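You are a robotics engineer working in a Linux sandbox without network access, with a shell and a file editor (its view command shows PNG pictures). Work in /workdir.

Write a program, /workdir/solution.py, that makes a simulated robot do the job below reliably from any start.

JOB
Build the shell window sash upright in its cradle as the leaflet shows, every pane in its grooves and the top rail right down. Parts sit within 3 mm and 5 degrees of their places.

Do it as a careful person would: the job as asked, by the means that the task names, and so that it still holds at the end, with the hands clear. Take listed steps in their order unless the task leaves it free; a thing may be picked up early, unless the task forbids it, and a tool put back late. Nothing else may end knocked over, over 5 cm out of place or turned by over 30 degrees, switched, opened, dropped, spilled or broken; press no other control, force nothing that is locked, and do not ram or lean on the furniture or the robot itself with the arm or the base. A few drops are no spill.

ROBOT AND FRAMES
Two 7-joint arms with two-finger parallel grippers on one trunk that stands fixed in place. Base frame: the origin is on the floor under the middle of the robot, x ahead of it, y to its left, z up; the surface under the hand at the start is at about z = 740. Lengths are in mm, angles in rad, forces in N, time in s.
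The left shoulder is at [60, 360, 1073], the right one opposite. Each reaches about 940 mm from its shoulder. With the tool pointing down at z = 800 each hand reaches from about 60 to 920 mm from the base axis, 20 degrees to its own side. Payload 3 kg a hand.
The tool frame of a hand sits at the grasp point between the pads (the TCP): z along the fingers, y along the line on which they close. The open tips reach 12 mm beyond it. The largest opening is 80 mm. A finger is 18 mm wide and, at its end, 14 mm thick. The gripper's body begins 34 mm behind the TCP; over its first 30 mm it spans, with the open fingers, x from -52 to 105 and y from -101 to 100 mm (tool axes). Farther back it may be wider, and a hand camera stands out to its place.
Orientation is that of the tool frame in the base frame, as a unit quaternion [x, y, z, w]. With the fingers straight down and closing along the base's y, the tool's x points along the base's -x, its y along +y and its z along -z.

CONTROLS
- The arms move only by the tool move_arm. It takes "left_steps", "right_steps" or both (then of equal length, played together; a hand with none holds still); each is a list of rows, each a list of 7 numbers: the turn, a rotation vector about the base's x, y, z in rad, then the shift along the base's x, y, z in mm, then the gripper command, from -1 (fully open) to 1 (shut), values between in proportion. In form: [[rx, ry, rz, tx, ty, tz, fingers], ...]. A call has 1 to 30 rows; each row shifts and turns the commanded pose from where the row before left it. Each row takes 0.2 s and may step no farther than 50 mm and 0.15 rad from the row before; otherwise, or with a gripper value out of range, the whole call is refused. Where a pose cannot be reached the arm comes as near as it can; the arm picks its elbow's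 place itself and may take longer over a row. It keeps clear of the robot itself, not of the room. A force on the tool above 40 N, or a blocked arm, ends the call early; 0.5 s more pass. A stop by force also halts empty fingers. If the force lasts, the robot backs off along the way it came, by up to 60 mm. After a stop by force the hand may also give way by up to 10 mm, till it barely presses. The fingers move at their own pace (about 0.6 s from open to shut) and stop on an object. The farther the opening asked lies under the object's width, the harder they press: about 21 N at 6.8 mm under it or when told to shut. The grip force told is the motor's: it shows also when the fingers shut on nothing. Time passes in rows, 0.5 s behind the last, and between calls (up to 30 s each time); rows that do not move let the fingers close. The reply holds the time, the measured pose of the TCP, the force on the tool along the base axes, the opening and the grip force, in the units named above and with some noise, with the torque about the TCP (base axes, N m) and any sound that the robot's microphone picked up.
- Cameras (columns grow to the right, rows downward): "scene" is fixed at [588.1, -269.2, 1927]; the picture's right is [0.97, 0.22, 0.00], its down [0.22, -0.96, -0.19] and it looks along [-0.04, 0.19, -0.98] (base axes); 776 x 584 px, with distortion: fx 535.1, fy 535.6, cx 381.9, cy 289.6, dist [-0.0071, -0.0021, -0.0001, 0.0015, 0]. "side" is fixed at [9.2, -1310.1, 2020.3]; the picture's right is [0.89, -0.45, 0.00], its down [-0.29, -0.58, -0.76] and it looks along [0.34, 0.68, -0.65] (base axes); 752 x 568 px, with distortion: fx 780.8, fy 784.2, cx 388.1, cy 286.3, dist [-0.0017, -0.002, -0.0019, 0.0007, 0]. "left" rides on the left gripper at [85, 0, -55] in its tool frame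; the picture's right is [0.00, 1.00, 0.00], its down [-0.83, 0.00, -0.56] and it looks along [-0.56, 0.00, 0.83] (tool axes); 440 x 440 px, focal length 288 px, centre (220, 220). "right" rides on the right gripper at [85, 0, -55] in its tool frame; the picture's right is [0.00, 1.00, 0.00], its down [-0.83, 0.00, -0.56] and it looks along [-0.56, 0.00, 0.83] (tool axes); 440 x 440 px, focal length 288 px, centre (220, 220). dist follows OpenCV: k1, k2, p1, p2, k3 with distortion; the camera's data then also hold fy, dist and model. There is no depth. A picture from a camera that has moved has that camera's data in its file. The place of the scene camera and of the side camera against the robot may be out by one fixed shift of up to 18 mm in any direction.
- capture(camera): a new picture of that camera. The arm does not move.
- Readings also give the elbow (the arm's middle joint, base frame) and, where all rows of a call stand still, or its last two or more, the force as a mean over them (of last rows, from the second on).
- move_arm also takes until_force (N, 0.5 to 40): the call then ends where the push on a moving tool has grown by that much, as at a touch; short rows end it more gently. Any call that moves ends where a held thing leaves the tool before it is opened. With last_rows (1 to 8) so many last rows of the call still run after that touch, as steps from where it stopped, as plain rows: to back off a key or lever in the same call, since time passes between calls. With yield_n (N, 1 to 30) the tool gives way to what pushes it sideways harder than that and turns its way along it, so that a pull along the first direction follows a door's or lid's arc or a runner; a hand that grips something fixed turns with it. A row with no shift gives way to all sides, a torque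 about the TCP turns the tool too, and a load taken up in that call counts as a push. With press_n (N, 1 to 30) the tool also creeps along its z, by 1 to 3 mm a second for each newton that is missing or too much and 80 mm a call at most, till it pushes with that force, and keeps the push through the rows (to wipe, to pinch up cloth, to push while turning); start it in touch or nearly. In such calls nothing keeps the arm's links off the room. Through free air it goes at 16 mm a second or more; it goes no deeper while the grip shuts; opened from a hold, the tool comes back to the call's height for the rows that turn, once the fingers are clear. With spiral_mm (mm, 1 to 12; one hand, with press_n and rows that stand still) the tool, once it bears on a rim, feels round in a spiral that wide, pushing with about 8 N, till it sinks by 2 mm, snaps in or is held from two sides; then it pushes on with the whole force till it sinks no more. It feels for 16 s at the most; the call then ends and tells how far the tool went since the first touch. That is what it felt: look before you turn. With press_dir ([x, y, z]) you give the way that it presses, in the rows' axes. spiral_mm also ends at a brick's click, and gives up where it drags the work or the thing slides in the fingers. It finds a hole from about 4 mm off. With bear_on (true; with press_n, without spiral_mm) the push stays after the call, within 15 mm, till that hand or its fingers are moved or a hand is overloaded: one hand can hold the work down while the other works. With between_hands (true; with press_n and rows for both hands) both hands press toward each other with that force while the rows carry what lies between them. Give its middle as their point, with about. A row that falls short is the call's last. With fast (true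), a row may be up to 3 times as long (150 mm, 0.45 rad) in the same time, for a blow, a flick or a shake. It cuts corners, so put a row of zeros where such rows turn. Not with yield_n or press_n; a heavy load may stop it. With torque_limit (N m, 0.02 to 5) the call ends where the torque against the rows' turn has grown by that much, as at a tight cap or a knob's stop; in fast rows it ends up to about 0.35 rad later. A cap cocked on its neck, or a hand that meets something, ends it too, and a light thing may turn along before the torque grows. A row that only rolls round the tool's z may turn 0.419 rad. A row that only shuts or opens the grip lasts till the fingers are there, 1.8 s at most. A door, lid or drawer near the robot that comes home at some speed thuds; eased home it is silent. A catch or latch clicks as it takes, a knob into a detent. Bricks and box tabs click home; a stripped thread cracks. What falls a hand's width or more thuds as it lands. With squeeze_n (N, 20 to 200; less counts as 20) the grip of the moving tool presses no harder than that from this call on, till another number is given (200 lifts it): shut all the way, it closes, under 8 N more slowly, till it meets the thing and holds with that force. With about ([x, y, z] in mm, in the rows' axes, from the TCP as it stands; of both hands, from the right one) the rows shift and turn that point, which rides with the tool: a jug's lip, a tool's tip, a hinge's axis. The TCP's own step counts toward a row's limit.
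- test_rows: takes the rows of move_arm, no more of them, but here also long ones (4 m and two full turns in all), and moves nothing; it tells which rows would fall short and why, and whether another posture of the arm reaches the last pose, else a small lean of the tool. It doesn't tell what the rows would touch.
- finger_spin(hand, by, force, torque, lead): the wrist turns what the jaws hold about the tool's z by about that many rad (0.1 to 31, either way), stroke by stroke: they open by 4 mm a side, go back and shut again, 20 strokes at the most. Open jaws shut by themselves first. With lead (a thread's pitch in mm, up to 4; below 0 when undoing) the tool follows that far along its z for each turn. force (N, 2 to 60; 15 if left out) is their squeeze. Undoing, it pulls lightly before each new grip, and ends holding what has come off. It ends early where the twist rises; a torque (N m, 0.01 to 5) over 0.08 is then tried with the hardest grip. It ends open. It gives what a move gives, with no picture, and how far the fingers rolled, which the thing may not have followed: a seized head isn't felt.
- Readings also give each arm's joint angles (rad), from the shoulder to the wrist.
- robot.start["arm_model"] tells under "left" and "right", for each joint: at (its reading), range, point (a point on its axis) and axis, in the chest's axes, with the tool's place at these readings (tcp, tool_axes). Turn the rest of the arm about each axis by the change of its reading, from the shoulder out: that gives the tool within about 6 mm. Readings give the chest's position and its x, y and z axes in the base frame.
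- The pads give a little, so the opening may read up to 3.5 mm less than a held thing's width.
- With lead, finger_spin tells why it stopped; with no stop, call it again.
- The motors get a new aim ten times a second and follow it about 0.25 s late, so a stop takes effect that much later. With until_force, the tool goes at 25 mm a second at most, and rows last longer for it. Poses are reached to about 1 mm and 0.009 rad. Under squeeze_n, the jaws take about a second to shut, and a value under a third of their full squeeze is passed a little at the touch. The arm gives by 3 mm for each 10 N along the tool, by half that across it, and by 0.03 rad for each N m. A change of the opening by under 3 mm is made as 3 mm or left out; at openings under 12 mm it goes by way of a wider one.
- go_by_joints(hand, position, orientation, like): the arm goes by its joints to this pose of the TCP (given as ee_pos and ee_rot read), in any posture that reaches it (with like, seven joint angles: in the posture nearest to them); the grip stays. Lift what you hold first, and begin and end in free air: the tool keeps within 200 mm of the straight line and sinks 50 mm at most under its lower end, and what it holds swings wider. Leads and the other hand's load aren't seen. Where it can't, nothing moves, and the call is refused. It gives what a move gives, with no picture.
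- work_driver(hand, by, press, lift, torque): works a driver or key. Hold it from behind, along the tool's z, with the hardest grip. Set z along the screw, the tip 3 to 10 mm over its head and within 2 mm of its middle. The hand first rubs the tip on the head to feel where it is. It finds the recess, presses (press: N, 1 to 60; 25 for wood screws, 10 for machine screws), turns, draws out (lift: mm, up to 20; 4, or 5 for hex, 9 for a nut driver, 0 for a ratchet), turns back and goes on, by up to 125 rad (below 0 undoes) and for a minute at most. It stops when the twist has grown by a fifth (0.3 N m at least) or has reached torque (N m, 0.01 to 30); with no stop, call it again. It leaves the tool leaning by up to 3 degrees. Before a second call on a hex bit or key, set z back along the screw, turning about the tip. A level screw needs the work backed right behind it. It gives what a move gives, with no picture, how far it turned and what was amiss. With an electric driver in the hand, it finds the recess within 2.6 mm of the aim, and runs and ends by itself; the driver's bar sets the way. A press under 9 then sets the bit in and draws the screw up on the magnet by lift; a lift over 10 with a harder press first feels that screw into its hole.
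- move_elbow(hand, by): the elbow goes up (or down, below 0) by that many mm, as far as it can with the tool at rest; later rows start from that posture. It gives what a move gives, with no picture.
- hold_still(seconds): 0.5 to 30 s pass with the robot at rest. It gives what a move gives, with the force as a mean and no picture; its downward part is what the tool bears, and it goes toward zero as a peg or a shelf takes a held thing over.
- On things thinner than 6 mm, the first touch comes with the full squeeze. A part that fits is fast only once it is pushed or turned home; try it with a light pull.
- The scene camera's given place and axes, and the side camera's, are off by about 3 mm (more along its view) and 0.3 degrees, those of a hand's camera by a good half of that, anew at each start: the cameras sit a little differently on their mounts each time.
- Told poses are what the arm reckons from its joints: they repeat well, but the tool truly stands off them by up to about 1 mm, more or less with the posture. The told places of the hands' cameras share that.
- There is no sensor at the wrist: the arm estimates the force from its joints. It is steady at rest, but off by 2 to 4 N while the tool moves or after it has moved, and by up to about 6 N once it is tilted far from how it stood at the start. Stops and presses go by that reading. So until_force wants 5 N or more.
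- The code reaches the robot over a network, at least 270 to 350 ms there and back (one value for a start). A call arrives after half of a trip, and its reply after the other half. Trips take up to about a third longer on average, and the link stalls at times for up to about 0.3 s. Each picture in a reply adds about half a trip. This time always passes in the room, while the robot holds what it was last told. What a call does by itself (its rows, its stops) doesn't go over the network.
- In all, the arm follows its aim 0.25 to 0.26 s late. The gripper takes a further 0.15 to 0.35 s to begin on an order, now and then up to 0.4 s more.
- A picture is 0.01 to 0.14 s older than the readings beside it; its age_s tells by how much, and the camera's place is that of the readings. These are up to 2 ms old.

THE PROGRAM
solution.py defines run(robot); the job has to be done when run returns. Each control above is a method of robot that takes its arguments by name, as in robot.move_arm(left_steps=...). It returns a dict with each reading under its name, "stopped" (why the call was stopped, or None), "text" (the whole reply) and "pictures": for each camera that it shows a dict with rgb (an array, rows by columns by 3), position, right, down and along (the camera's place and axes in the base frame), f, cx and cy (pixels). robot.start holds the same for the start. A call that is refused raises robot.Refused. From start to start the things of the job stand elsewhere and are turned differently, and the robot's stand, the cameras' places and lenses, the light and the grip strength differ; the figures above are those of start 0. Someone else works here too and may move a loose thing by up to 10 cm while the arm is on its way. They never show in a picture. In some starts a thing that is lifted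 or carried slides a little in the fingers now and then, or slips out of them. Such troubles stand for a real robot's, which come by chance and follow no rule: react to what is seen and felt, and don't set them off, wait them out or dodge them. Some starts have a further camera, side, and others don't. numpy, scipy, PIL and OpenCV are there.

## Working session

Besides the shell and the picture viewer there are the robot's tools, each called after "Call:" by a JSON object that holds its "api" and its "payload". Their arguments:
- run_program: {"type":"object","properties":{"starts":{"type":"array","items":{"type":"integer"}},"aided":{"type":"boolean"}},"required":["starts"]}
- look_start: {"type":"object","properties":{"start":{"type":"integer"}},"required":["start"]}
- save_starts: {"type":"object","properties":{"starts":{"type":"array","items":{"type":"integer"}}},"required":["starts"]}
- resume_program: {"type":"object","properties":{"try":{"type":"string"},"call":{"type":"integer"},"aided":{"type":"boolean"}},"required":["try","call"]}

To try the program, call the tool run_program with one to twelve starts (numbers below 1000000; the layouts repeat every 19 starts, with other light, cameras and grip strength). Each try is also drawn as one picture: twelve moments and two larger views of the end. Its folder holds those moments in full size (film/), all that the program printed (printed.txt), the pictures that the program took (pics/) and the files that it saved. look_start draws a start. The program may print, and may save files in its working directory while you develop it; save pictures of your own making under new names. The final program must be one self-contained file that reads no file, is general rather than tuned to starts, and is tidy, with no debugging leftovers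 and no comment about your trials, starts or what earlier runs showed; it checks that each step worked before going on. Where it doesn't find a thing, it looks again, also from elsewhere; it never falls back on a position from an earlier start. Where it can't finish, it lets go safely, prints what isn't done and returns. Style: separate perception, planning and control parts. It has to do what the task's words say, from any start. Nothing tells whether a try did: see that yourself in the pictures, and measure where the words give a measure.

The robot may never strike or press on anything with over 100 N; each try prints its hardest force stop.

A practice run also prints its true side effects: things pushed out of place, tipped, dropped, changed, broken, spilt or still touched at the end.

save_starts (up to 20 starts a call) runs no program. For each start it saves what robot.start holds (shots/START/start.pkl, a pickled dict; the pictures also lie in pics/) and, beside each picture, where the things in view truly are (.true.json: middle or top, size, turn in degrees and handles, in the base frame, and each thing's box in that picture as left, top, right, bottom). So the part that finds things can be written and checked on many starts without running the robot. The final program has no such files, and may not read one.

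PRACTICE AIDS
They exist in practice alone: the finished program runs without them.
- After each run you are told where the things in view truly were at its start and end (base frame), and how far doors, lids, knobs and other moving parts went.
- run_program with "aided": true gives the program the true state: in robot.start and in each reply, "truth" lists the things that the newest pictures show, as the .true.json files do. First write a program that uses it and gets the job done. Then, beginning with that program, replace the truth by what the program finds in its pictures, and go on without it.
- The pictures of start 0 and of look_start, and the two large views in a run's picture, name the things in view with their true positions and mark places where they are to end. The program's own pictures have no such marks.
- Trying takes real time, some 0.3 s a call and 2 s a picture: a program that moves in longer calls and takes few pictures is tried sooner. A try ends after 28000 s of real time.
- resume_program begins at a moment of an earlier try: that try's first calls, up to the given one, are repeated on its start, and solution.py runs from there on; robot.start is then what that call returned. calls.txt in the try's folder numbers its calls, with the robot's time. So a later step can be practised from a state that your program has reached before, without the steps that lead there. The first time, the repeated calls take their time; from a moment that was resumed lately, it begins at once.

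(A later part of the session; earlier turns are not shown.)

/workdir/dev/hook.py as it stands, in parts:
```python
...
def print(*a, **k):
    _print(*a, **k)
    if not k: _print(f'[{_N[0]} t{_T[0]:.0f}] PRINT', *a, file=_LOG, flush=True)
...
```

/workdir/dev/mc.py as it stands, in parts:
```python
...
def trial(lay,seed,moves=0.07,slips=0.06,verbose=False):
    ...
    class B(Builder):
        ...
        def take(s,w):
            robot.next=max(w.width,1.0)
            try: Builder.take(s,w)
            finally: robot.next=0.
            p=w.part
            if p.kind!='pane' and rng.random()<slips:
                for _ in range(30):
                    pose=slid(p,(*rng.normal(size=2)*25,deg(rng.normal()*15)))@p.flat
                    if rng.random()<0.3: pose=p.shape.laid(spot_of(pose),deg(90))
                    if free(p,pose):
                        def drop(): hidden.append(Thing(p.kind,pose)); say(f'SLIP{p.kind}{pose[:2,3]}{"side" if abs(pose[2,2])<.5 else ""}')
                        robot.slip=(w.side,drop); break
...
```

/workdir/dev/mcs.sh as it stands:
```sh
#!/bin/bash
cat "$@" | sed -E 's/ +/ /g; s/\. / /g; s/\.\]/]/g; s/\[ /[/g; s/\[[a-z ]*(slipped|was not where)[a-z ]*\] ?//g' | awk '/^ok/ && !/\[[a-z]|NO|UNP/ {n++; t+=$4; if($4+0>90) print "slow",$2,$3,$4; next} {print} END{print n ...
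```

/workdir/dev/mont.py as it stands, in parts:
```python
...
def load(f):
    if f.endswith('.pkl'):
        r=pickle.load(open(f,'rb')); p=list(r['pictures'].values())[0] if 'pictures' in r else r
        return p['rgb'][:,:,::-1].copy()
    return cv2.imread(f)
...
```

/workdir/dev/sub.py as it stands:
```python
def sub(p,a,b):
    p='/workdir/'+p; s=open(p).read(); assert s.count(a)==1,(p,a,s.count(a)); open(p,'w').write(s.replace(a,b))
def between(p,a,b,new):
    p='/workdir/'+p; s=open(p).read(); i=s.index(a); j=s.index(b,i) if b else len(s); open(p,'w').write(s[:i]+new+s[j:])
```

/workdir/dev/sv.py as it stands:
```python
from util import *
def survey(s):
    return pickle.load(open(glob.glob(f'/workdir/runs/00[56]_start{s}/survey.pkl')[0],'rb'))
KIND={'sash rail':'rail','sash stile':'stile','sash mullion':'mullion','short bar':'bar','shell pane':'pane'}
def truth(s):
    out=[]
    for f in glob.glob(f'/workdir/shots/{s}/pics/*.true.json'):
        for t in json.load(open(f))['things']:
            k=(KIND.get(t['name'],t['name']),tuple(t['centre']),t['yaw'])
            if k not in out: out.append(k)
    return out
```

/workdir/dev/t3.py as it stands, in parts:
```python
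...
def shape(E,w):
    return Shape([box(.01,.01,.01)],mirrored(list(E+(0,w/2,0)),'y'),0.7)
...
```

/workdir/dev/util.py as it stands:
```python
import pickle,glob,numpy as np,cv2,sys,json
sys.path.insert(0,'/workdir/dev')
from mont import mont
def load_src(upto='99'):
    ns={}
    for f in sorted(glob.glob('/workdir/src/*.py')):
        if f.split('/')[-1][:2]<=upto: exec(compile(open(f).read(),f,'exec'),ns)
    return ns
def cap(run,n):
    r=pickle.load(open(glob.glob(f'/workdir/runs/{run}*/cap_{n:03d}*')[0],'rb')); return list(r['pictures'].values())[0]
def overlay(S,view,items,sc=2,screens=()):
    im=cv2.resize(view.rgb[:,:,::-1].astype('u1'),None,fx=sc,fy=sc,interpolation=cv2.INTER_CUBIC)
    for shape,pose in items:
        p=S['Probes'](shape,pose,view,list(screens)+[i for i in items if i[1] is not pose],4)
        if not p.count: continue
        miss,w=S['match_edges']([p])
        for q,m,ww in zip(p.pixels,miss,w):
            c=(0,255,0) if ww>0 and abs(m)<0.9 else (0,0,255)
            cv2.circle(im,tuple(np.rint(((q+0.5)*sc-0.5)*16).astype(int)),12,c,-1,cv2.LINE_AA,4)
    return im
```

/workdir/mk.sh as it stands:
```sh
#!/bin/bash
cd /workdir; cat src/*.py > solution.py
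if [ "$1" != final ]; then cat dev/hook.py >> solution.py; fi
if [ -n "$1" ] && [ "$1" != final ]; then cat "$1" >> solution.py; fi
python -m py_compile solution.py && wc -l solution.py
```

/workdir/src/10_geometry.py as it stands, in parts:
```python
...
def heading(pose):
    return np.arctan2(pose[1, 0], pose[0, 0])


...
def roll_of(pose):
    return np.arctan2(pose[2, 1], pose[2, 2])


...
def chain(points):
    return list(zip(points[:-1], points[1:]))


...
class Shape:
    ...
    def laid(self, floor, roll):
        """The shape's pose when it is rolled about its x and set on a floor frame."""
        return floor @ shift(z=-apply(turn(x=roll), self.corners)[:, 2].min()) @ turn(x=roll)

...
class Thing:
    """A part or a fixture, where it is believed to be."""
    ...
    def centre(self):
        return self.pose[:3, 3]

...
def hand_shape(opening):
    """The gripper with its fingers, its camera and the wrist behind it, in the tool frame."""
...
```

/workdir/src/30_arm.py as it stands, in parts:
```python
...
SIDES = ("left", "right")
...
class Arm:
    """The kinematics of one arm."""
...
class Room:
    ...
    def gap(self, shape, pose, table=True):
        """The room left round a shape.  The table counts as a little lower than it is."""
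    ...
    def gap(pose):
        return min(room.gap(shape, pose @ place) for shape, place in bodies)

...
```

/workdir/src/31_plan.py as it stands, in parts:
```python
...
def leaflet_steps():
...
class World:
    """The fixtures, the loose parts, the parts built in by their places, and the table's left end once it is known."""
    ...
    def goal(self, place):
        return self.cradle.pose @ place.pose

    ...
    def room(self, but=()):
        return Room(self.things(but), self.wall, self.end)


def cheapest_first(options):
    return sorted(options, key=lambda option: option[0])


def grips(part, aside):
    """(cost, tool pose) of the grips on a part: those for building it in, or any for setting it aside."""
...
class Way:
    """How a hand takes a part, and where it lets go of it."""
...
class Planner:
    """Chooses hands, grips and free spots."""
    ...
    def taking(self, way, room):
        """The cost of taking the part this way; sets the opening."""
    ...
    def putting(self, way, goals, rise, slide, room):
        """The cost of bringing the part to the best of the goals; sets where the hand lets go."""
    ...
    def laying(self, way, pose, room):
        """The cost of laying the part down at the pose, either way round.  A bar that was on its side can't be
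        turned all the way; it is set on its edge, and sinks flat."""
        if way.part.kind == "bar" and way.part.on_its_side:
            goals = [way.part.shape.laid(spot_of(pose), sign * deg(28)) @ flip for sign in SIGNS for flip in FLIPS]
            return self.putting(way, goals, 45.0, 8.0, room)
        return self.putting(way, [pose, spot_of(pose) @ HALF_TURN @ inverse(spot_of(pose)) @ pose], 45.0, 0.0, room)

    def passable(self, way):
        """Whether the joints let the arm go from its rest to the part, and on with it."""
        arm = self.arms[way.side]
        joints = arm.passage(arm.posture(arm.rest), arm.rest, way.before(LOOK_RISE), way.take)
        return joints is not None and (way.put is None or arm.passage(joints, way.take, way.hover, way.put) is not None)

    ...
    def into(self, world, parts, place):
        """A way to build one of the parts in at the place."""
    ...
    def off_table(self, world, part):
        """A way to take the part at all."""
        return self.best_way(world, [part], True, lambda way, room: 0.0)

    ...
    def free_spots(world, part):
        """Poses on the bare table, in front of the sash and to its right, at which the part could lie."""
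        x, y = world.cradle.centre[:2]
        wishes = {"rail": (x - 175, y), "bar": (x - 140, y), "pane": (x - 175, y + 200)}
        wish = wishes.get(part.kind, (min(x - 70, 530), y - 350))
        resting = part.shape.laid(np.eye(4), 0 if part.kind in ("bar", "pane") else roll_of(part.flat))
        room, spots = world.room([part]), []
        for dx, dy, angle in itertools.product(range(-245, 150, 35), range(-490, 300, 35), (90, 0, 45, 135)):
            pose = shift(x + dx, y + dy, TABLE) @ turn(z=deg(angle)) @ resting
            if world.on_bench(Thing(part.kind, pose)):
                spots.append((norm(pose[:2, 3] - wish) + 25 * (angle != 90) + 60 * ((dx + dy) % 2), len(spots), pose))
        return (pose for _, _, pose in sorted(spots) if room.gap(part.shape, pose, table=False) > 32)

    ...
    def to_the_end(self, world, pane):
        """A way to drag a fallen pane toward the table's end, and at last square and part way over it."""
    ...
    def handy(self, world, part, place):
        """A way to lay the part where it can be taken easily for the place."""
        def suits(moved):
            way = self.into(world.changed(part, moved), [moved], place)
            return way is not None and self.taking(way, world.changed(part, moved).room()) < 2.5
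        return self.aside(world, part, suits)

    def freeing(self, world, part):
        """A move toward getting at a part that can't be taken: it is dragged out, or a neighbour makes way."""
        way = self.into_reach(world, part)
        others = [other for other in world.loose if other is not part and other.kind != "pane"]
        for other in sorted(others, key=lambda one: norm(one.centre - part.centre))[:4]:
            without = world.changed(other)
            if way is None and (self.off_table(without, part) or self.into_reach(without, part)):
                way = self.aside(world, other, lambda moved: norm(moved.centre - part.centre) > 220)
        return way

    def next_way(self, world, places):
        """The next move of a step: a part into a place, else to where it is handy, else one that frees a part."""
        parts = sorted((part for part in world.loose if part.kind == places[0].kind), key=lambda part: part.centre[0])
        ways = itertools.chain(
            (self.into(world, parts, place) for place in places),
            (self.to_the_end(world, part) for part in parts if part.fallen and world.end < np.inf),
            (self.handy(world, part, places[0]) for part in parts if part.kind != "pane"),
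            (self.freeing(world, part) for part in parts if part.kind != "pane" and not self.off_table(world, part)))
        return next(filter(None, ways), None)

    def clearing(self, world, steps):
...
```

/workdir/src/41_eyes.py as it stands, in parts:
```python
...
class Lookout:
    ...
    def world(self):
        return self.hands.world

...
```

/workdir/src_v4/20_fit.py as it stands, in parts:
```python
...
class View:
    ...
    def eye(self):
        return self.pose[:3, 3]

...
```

```bash
cd /workdir/dev; cat /tmp/bash_jobs.1000/838665cca17c/rc 2>/dev/null; pgrep -af mc.py; wc -l m1.txt m2.txt; ./mcs.sh m1.txt m2.txt
```

```text
   31 m1.txt
   16 m2.txt
   47 total
ok 7 3 65s rows3732 >rail[704 -90][455 -68]:r0c9 >bar[828 -227][385 -138]:r20c9 MOVEDbar[828 -144] >bar[835 51][385 -138]:l20c9 >bar[828 -144][385 2]:r20c8 >stile[605 -403][525 -418]:r0c0 SLIPstile[509 -422]side >mullion[816 -441][560 -453]:r0c0 SLIPmullion[521 -435]side SLIPbar[383 18]side >bar[383 18][385 -138]:l10c6 >bar[753 -208][385 -138]:r10c6 [no clear route for the right hand] >bar[753 -208][385 -138]:r10c6 >bar[854 154][385 2]:l20c7 
ok 5 2 75s rows3565 >rail[506 -123][341 93]:r0c8 >mullion[766 -440][481 -537]:r0c0 DRAGbar[918 -379][852 -403]:r45c0 >stile[433 -407][376 -432]:r10c7 MOVEDmullion[607 -496] >mullion[859 -557][516 -502]:r10c7 >bar[746 -188][446 -152]:r10c3 SLIPbar[765 -189] [no clear route for the right hand] >bar[852 -403][446 -152]:r0c7 SLIPbar[817 -365] >bar[817 -365][446 -152]:r20c8 MOVEDbar[767 -313] 
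ok 7 2 64s rows3342 >rail[568 -96][458 -68]:l0c11 >bar[831 -227][388 -138]:r20c9 >bar[839 51][388 2]:l20c10 >stile[608 -405][528 -418]:r0c0 >mullion[819 -442][563 -453]:r0c0 >bar[756 -209][388 -138]:r10c6 [no clear route for the right hand] >bar[756 -209][388 -138]:r10c6 >bar[856 154][388 2]:l10c9 
FAIL 14 2 792s rows3383 SLIPrail[748 -127]side >rail[748 -127][422 -50]:r0c4 >bar[796 -116][492 -50]:r0c2 MOVEDstile[534 -441] >stile[725 -435][492 -400]:r0c0 >mullion[864 -368][562 -400]:r10c8 SLIPbar[605 -346]side >bar[605 -346][492 160]:r10c6 >bar[730 139][492 -50]:l20c5 >bar[864 266][492 -50]:l10c8 GIVEUP no part can be brought to the place of the top rail 
43 clean, mean 30.5814s
```

```bash
cd /workdir/runs; for d in 009* 010* 011* 023*; do grep -h slipped $d/printed.txt | sed "s/^/$d /"; done; echo; grep -l 'rail slipped' */printed.txt; for f in $(grep -l 'rail slipped' */log.txt); do echo $f; grep -A12 'PRINT the rail slipped' $f | grep stock | grep -o 'rail\[[^]]*\][pr0-9-]*' | tr '\n' ' '; echo; done
```

```text
009_start33 the rail slipped out of the right hand
009_start33 Not done: the stile slipped out of the right hand
010_start38 the pane slipped out of the left hand
011_start50 the mullion slipped out of the right hand
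011_start50 the mullion slipped out of the right hand
011_start57 the mullion slipped out of the right hand
011_start57 the bar slipped out of the left hand
011_start67 the mullion slipped out of the right hand
023_start59 the mullion slipped out of the right hand
023_start59 the pane slipped out of the left hand
023_start62 the stile slipped out of the left hand
023_start62 the mullion slipped out of the right hand

009_start33/printed.txt
```

```bash
cd /workdir/dev; pgrep -af mc.py | wc -l; wc -l m1.txt m2.txt; ./mcs.sh m1.txt m2.txt | grep -v '^ok 7 [23]\|^ok 5 2\|^FAIL 14 2'
```

```text
2
   31 m1.txt
   23 m2.txt
   54 total
50 clean, mean 31.08s
```

```bash
cd /workdir/dev; kill -- -2562; sleep 1; export OMP_NUM_THREADS=1; tail -1 m2.txt | cut -c1-30; (timeout 200 python mc.py v 12 3 > o0.txt 2>&1 & timeout 200 python mc.py v 4 4 > o1.txt 2>&1; wait); tail -8 o0.txt; echo; tail -8 o1.txt
```

```text
ok   3 4 26s rows2917 >rail[65
26s short bar 4:r0c0
28s upper pane 1:l0c0
28s upper pane 2:l0c0
28s upper pane 3:l0c0
28s upper pane 4:l0c0
29s top rail:l0c0
29s SLIPrail[497.  41.]side
29s [the rail slipped out of the left hand]

15s [the bar slipped out of the left hand]
15s short bar 3:l0c1
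16s >bar[ 890. -273.][493.   0.]:r20c12
17s short bar 4:r0c0
17s upper pane 1:l0c0
17s upper pane 2:l0c0
18s upper pane 3:l0c0
18s upper pane 4:l0c0
```

```bash
cd /workdir/dev; cat o1.txt | tr '\n' ';' | cut -c1-1500; cat > g5.py <<'E'
from mc import *
class Stop(BaseException): pass
f=Planner.next_way
def nw(s,w,places):
    if places[0].name=='top rail': pickle.dump(({k:t.pose for k,t in w.fixtures.items()},[(t.kind,t.pose) for t in w.loose]),open('/tmp/w.pkl','wb')); nw.w=w; nw.s=s; nw.p=places[0]; raise Stop
    return f(s,w,places)
Planner.next_way=nw
try: trial(int(sys.argv[1]),int(sys.argv[2]))
except Stop: pass
w,pl,place=nw.w,nw.s,nw.p; rail=w.loose[0]; print(rail.pose, w.cradle.centre); room=w.room()
for cost,take in cheapest_first(grips(rail,False))[:12]:
    for side in SIDES:
        way=Way(rail,side,take); a=pl.taking(way,room); b=pl.putting(way,[w.goal(place)@f for f in place.flips],place.rise,place.slide-2,w.room([rail]))
        print(cost,side,take[:3,3],a,b,a+b<np.inf and pl.passable(way),room.gap(hand_shape(40),take))
E
OMP_NUM_THREADS=1 python g5.py 4 4
```

```text
1s bottom rail:l0c5;1s SLIPrail[533.  28.]side;1s [the rail slipped out of the left hand];1s bottom rail:l0c5;6s >rail[533.  28.][388. -35.]:l0c2;7s >bar[778.  91.][493. -70.]:l0c0;7s stile 1:r45c1;8s >stile[ 371. -306.][ 563. -350.]:r10c6;9s stile 2:l48c5;10s mullion 1:r45c2;11s mullion 2:r45c7;12s mullion 3:r45c2;13s lower pane 1:l0c0;14s lower pane 2:l0c0;14s lower pane 3:l0c0;14s lower pane 4:l0c0;14s short bar 1:r0c0;14s short bar 2:r0c0;15s >bar[798. 259.][493.   0.]:l10c2;15s SLIPbar[840. 264.];15s [the bar slipped out of the left hand];15s short bar 3:l0c1;16s >bar[ 890. -273.][493.   0.]:r20c12;17s short bar 4:r0c0;17s upper pane 1:l0c0;17s upper pane 2:l0c0;18s upper pane 3:l0c0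;18s upper pane 4:l0c0;
[[ -0.   0.  -1. 388.]
 [ -1.  -0.   0. -35.]
 [  0.   1.   0. 753.]
 [  0.   0.   0.   1.]] [633.   0. 740.]
0.0 left [388. -35. 755.] 0.0 inf False 6.0
0.0 right [388. -35. 755.] inf inf False 6.0
0.0 left [388. -35. 755.] inf inf False 6.0
0.0 right [388. -35. 755.] 0.0 inf False 6.0
2.0 left [388. -35. 756.] 0.0 inf False 6.0
2.0 right [388. -35. 756.] 2.714995179746933 inf False 6.0
2.0 left [388. -35. 756.] inf inf False 6.0
2.0 right [388. -35. 756.] 0.0 inf False 6.0
2.0 left [388. -35. 756.] 0.0 inf False 6.0
2.0 right [388. -35. 756.] inf inf False 6.0
2.0 left [388. -35. 756.] inf inf False 6.0
2.0 right [388. -35. 756.] 0.0 inf False 6.0
2.5 left [388. -55. 755.] 0.0 inf False 6.0
2.5 right [388. -55. 755.] inf inf False 6.0
2.5 left [388. -15. 755.] inf inf False 6.0
2.5 right [388. -15. 755.] 0.0 inf False 6.0
2.5 left [388. -15. 755.] 0.0 inf False 6.0
2.5 right [388. -15. 755.] inf inf False 6.0
2.5 left [388. -55. 755.] inf inf False 6.0
2.5 right [388. -55. 755.] 0.0 inf False 6.0
4.0 left [388. -35. 769.] 0.0 inf False 6.0
4.0 right [388. -35. 769.] inf inf False 6.0
4.0 left [388. -35. 769.] inf inf False 6.0
4.0 right [388. -35. 769.] 0.0 inf False 6.0
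```

```bash
cd /workdir; cat dev/xp.py dev/xp3.py | head -90; grep -H -i 'rail' runs/01[2-9]*/log.txt runs/02[0-2]*/log.txt | grep -i 'drop\|slipp' | cut -c1-200; grep -o -H 'rail\[[^]]*\]p[-0-9]*r[-0-9]*' runs/*/log.txt | sort | uniq | head -20
```

```text
_travel = Hands.travel
def _dropping(self, hand, *stops):
    if hand.part and _DROPS and hand.part.kind == _DROPS[0][0]:
        share = _DROPS.pop(0)[1]
        poses = self.route(hand, *stops)
        if poses is None: self.park(self.other(hand)); poses = self.route(hand, *stops)
        hand.move(poses[:max(1, int(share * len(poses)))])
        kind, hand.part = hand.part.kind, None
        hand.set_fingers(hand.width + 6); _log('DROP', share, hand.pose[:3, 3])
        raise Slip(f'the {kind} was dropped for the test')
    _travel(self, hand, *stops)
Hands.travel = _dropping
def _after(s, r, *a):
    _log('   panes', [(t.centre.round().tolist(), round(np.degrees(np.arccos(min(1, abs(t.pose[2, 1]))))), round(np.degrees(heading(t.pose)))) for t in s.world.loose if t.kind == 'pane' and not t.racked], 'end', round(s.world.end, 1),
         'truth', [(t['centre'], t['yaw']) for t in _TRUTH[0] or [] if 'pane' in t['name'] and t['centre'][2] not in (812, 779, 885)])
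_wrap(Lookout, 'take_stock', None, _after)
_wrap(Hand, 'wipe', None, lambda s, r, p, f: _log(' wipe', (s.pose - p)[:3, 3], 'F', s.readings[s.side + '_ft_force']))
_DROPS = None
def _plan(s, r, robot):
    global _DROPS
    rng = np.random.default_rng(int(abs(sum(robot.start['left_ee_pos']) * 10)) + _SEED)
    order = {}
    for kind, count, many in (('pane', 8, 2), ('bar', 5, 1), (rng.choice(['mullion', 'stile', 'rail']), 2, 1)):
        for k in rng.choice(count, many, replace=False): order[(str(kind), int(k))] = round(rng.uniform(0.08, 1.0), 2)
    _DROPS = order; _log('DROPS', order)
_wrap(Builder, '__init__', None, _plan)
_CARRIED = collections.Counter()
def _dropping(self, hand, *stops):
    if hand.part:
        key = hand.part.kind, _CARRIED[hand.part.kind]; _CARRIED[hand.part.kind] += 1
        poses = key in _DROPS and self.route(hand, *stops)
        if poses:
            hand.move(poses[:max(1, int(_DROPS[key] * len(poses)))])
            kind, hand.part = hand.part.kind, None
            hand.set_fingers(hand.width + 6); _log('DROP', kind, _DROPS[key], hand.pose[:3, 3])
            raise Slip(f'the {kind} was dropped for the test')
    _travel(self, hand, *stops)
Hands.travel = _dropping
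runs/017_start3/log.txt:[0 t0] DROPS {('pane', 0): 0.22, ('pane', 6): 0.15, ('bar', 1): 0.86, ('rail', 1): 0.43}
runs/017_start3/log.txt:[38 t95] DROP rail 0.43 [585.1  71.4 849.2]
runs/017_start3/log.txt:[38 t95] PRINT the rail was dropped for the test
runs/017_start5/log.txt:[0 t0] DROPS {('pane', 3): 0.91, ('pane', 4): 0.9, ('bar', 3): 0.88, ('rail', 0): 0.63}
runs/017_start5/log.txt:[23 t73] DROP rail 0.63 [ 644.7 -126.   823.9]
runs/017_start5/log.txt:[23 t73] PRINT the rail was dropped for the test
runs/017_start7/log.txt:[0 t0] DROPS {('pane', 6): 0.89, ('pane', 3): 0.18, ('bar', 3): 0.33, ('rail', 1): 0.92}
runs/017_start7/log.txt:[41 t113] DROP rail 0.92 [ 456.9 -134.6  825.7]
runs/017_start7/log.txt:[41 t113] PRINT the rail was dropped for the test
runs/017_start3/log.txt:rail[585.  75. 797.]p-0r-0
```

```bash
cd /workdir/dev; sed -i "s/if rng.random()<0.3: pose=p.shape.laid/if rng.random()<0.3 and p.kind!='rail': pose=p.shape.laid/" mc.py; export OMP_NUM_THREADS=1; (python mc.py 4 5 6 7 > m1.txt 2>&1 & python mc.py 8 9 10 11 > m2.txt 2>&1; wait)
```

```text
Still running in the background as job /tmp/bash_jobs.1000/b5b53f423ae3 (pid 3288).
```

```bash
cd /workdir/dev; wc -l m1.txt m2.txt; W=520 ./mcs.sh m1.txt m2.txt
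```

```text
   62 m1.txt
   71 m2.txt
  133 total
FAIL 6 4 325s rows2655 >rail[682 -153][372 -100]:r0c3 >bar[790 29][442 -100]:l10c6 SLIPstile[517 -438] >stile[400 -393][442 -450]:r10c6 SLIPbar[765 -245]side >bar[737 -151][442 -100]:r20c5 SLIPbar[446 -72]side >bar[446 -72][337 145]:l10c11 MOVEDbar[410 178] >bar[737 -63][442 -100]:r10c6 GIVEUP no part can be brought to the place of the short bar 3 
ok 7 4 69s rows3887 SLIPrail[571 -88] MOVEDrail[498 -115] >rail[708 -89][460 -66]:r0c9 MOVEDrail[777 -38] >rail[777 -38][460 -66]:r0c1 >bar[832 -228][390 -66]:r20c8 >bar[840 51][390 74]:l20c10 >stile[609 -405][530 -416]:r0c0 SLIPstile[594 -464] >stile[594 -464][530 -416]:r0c0 >mullion[821 -441][565 -451]:r0c0 MOVEDmullion[872 -378] DRAGmullion[872 -378][832 -378]:r0c0 >mullion[832 -378][565 -451]:r0c2 >bar[758 -207][390 -66]:r10c6 [no clear route for the right hand] >bar[758 -207][390 -66]:r10c6 >bar[859 154][390 4
ok 7 5 69s rows3584 >rail[567 -96][458 -135]:l0c11 >bar[833 -227][388 -135]:r20c9 >bar[840 51][388 5]:l20c10 >stile[607 -404][563 -415]:r0c0 >mullion[819 -442][563 -450]:r0c0 SLIPmullion[852 -405] >mullion[852 -405][563 -450]:r0c3 SLIPbar[375 -98] >bar[757 -208][388 -135]:r10c6 [no clear route for the right hand] >bar[757 -208][388 -135]:r10c6 >bar[857 154][388 5]:l10c9 
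ok 3 6 78s rows3218 >rail[657 88][341 85]:r0c9 >stile[439 -414][516 -300]:r0c2 MOVEDstile[404 -348] MOVEDmullion[668 -323] MOVEDbar[382 -76] >bar[382 -76][446 50]:l0c4 >bar[736 15][446 50]:l10c9 SLIPbar[798 4] >bar[744 208][446 50]:l10c3 DRAGbar[798 4][748 -45]:r22c0 MOVEDbar[719 61] >bar[719 61][446 50]:l10c6 [no clear route for the left hand] >bar[719 61][446 50]:l10c7 
ok 7 6 60s rows3375 >rail[570 -97][460 -69]:l0c11 >bar[834 -229][390 -139]:r20c9 >bar[840 49][390 1]:l20c10 >stile[609 -406][530 -419]:r0c0 >mullion[820 -443][495 -454]:r0c0 >bar[757 -209][390 -139]:r10c6 [no clear route for the right hand] >bar[757 -209][390 -139]:r10c6 >bar[859 152][390 1]:l30c11 
ok 7 8 70s rows3711 SLIPrail[696 -107] >rail[570 -99][458 -68]:l0c11 >bar[832 -227][388 -138]:r20c9 >bar[839 49][388 2]:l20c10 >stile[608 -406][528 -418]:r0c0 >mullion[819 -443][563 -453]:r0c0 SLIPbar[359 -3] >bar[757 -209][388 -138]:r10c6 [no clear route for the right hand] >bar[757 -209][388 -138]:r10c6 SLIPbar[767 -233]side >bar[767 -233][388 2]:r20c13 >bar[857 153][388 2]:l10c10 SLIPrail[437 -62] 
FAIL 5 9 58s rows2738 >rail[504 -123][339 94]:r0c7 MOVEDrail[443 -58] DRAGbar[917 -377][893 -443]:r33c0 >stile[431 -406][514 -431]:r0c3 MOVEDstile[514 -472] >stile[514 -472][514 -431]:r0c0 >mullion[854 -556][514 -501]:r10c6 >bar[745 -188][374 -151]:r10c4 >bar[893 -443][444 -291]:r20c9 MOVEDbar[926 -413] DRAGbar[926 -413][913 -450]:r45c0 >bar[913 -450][374 -46]:r30c9 MOVEDbar[959 -429] GIVEUP no part can be brought to the place of the short bar 4 
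ok 7 9 53s rows3527 >rail[705 -93][458 -69]:r0c9 >bar[831 -229][388 -139]:r20c9 >bar[838 48][388 1]:l20c10 >stile[607 -407][528 -419]:r0c0 >mullion[817 -444][563 -454]:r0c0 >bar[756 -210][388 -139]:r10c6 [no clear route for the right hand] >bar[756 -210][388 -139]:r10c6 >bar[855 152][388 1]:l20c8 SLIPbar[420 -16]side >bar[420 -16][388 1]:l10c8 
ok 7 10 81s rows3466 >rail[567 -99][457 -70]:l0c11 >bar[830 -231][387 -140]:r20c9 >bar[838 48][387 -0]:l20c10 SLIPstile[492 -434]side >mullion[817 -446][562 -455]:r0c0 SLIPbar[417 20]side >bar[755 -211][387 -140]:r10c6 [no clear route for the right hand] >bar[755 -211][387 -140]:r10c6 >bar[855 150][387 -140]:l10c9 DRAGbar[417 20][377 20]:l0c0 >bar[377 20][387 -0]:l10c6 
124 clean, mean 31.5161s
```

```bash
cd /workdir/dev; grep '^FAIL 6 4' m1.txt | cut -c1-900; cat > g6.py <<'E'
from mc import *
class Stop(BaseException): pass
f=Planner.next_way
def nw(s,w,places):
    r=f(s,w,places)
    if r is None:
        pickle.dump(({k:t.pose for k,t in w.fixtures.items()},[(t.kind,t.pose) for t in w.loose],[p.name for p in w.built]),open('/tmp/w.pkl','wb')); nw.w=w; nw.s=s; nw.p=places[0]; raise Stop
    return r
Planner.next_way=nw
try: trial(int(sys.argv[1]),int(sys.argv[2]))
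except Stop: pass
w,pl,place=nw.w,nw.s,nw.p
for k,t in w.fixtures.items(): print(k,t.centre,np.degrees(heading(t.pose)))
for t in w.loose:
    if t.kind!='pane':
        x=pl.off_table(w,t); print(t.kind,t.centre,np.degrees(heading(t.pose)).round(),t.on_its_side,x and (x.cost,x.side))
E
OMP_NUM_THREADS=1 python g6.py 6 4
```

```text
FAIL 6 4 325s rows2655 >rail[ 682. -153.][ 372. -100.]:r0c3 >bar[790.  29.][ 442. -100.]:l10c6 SLIPstile[ 517. -438.] [the stile slipped out of the right hand] >stile[ 400. -393.][ 442. -450.]:r10c6 SLIPbar[ 765. -245.]side [the bar slipped out of the right hand] >bar[ 737. -151.][ 442. -100.]:r20c5 SLIPbar[446. -72.]side [the bar slipped out of the right hand] >bar[446. -72.][337. 145.]:l10c11 MOVEDbar[410. 178.] [a bar was not where it had been] >bar[737. -63.][ 442. -100.]:r10c6 GIVEUP no part can be brought to the place of the short bar 3 
leaflet [ 823. -126.  740.] -0.8659292939993294
cradle [ 582. -100.  740.] 89.58951738233417
rack [517. 267. 740.] 68.0708728235296
margin [ 582. -100.  740.] 89.58951738233417
rail [ 372. -100.  754.] -90.0 False (0.0, 'left')
bar [ 765. -245.  750.] 8.0 True (np.float64(0.0), 'right')
bar [410. 178. 747.] -83.0 False (np.float64(11.99656670889653), 'right')
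```

```bash
cd /workdir/dev; cat > g7.py <<'E'
from mc import *
fx,loose,built=pickle.load(open('/tmp/w.pkl','rb')); st=pickle.load(open(f'/workdir/shots/{sys.argv[1]}/start.pkl','rb')); pl=Planner({h:Arm(st,h) for h in SIDES})
steps=leaflet_steps(); P={p.name:p for s in steps for p in s}
w=World({k:Thing(k,p) for k,p in fx.items()},[Thing(*x) for x in loose])
for n in built: w.built[P[n]]=Thing(P[n].kind,w.goal(P[n]))
room=w.room()
if __name__=='__main__':
  for bar in [t for t in w.loose if t.kind=='bar']:
    print(bar.centre)
    for cost,take in cheapest_first(grips(bar,True)):
        for side in SIDES:
            way=Way(bar,side,take); a=pl.taking(way,room)
            if a<np.inf:
                spots=list(itertools.islice(pl.free_spots(w,bar),40)); r=w.room([bar])
                print('  ',cost,side,take[:3,2].round(2).tolist(),round(a,1),[(p[:2,3].round().tolist(),round(b,1),pl.passable(way)) for p in spots for b in [pl.laying(way,p,r)] if b<np.inf][:4])
E
OMP_NUM_THREADS=1 python g7.py 6
```

```text
[ 765. -245.  750.]
   0.0 right [0.0, 0.0, -1.0] 0.0 []
   2.0 right [-0.17, -0.02, -0.98] 0.0 []
   4.0 right [-0.34, -0.04, -0.94] 4.3 []
[410. 178. 747.]
   6.0 left [-0.06, 0.5, -0.87] 6.0 []
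   6.0 right [-0.06, 0.5, -0.87] 6.0 []
   6.0 right [-0.06, 0.5, -0.87] 6.0 []
   8.0 left [-0.08, 0.64, -0.77] 7.3 []
   8.0 right [-0.08, 0.64, -0.77] 7.3 []
```

```bash
cd /workdir/dev; kill -- -3288 2>/dev/null; cat > e.py <<'E'
from sub import *
sub('src/31_plan.py','''        resting = part.shape.laid(np.eye(4), 0 if part.kind in ("bar", "pane") else roll_of(part.flat))
''','''        to_be_turned = part.kind == "pane" or part.kind == "bar" and part.on_its_side
        resting = part.shape.laid(np.eye(4), 0 if to_be_turned else roll_of(part.flat))
''')
sub('src/31_plan.py','''        """A move toward getting at a part that can't be taken: it is dragged out, or a neighbour makes way."""
''','''        """A move toward getting at a part: it is dragged out, or a neighbour makes way."""
''')
between('src/31_plan.py','''        parts = sorted((part for part in world.loose if part.kind == places[0].kind)''','''        return next(filter(None, ways), None)''','''        parts = sorted((part for part in world.loose if part.kind == places[0].kind), key=lambda part: part.centre[0])
        wood = [part for part in parts if part.kind != "pane" and not (part.kind == "rail" and part.on_its_side)]
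        ways = itertools.chain(
            (self.into(world, parts, place) for place in places),
            (self.to_the_end(world, part) for part in parts if part.fallen and world.end < np.inf),
            (self.handy(world, part, places[0]) for part in wood),
            (self.freeing(world, part) for part in sorted(wood, key=lambda one: bool(self.off_table(world, one)))))
''')
E
cat sub.py; python e.py; grep -n -A14 'def next_way' ../src/31_plan.py
```

```text
def sub(p,a,b):
    p='/workdir/'+p; s=open(p).read(); assert s.count(a)==1,(p,a,s.count(a)); open(p,'w').write(s.replace(a,b))
def between(p,a,b,new):
    p='/workdir/'+p; s=open(p).read(); i=s.index(a); j=s.index(b,i) if b else len(s); open(p,'w').write(s[:i]+new+s[j:])
425:    def next_way(self, world, places):
426-        """The next move of a step: a part into a place, else to where it is handy, else one that frees a part."""
427-        parts = sorted((part for part in world.loose if part.kind == places[0].kind), key=lambda part: part.centre[0])
428-        wood = [part for part in parts if part.kind != "pane" and not (part.kind == "rail" and part.on_its_side)]
429-        ways = itertools.chain(
430-            (self.into(world, parts, place) for place in places),
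431-            (self.to_the_end(world, part) for part in parts if part.fallen and world.end < np.inf),
432-            (self.handy(world, part, places[0]) for part in wood),
433-            (self.freeing(world, part) for part in sorted(wood, key=lambda one: bool(self.off_table(world, one)))))
434-        return next(filter(None, ways), None)
435-
436-    def clearing(self, world, steps):
437-        """A move, if one is needed, that gets a part away from where the sash would shut it in."""
438-        for index, places in reversed(list(enumerate(steps))):
439-            kinds = {step[0].kind for step in steps[index:]}
```

```bash
cd /workdir/dev; cat > e.py <<'E'
from sub import *
sub('src/31_plan.py','''for part in sorted(wood, key=lambda one: bool(self.off_table(world, one)))))''','''for part in wood))''')
E
python e.py; cat > g8.py <<'E'
from g7 import *
for k in range(10):
    empty=[p for p in steps[4] if p not in w.built]; t0=time.time()
    if not empty: break
    way=pl.next_way(w,empty)
    if not way: print('STUCK'); break
    print(way.place.name if way.place else 'drag' if way.drags else 'aside',way.part.centre,way.goal[:3,3],f'{time.time()-t0:.0f}s')
    if way.place: w.loose.remove(way.part); w.built[way.place]=Thing('bar',w.goal(way.place))
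    else: way.part.pose=Thing('bar',way.goal).flat
E
OMP_NUM_THREADS=1 timeout 560 python g8.py 6
```

```text
aside [410. 178. 747.] [ 442. -100.  747.] 1s
short bar 3 [ 442. -100.  747.] [ 582. -138.  849.] 0s
drag [ 765. -245.  750.] [ 725. -245.  750.] 34s
aside [ 725. -245.  750.] [442. 110. 751.] 4s
short bar 4 [442. 110. 747.] [ 582. -214.  849.] 0s
```

```bash
cd /workdir; ./mk.sh; rm -f runs/023_start{58,59,60,62,63,65}/events.pkl
```

```text
2384 solution.py
```

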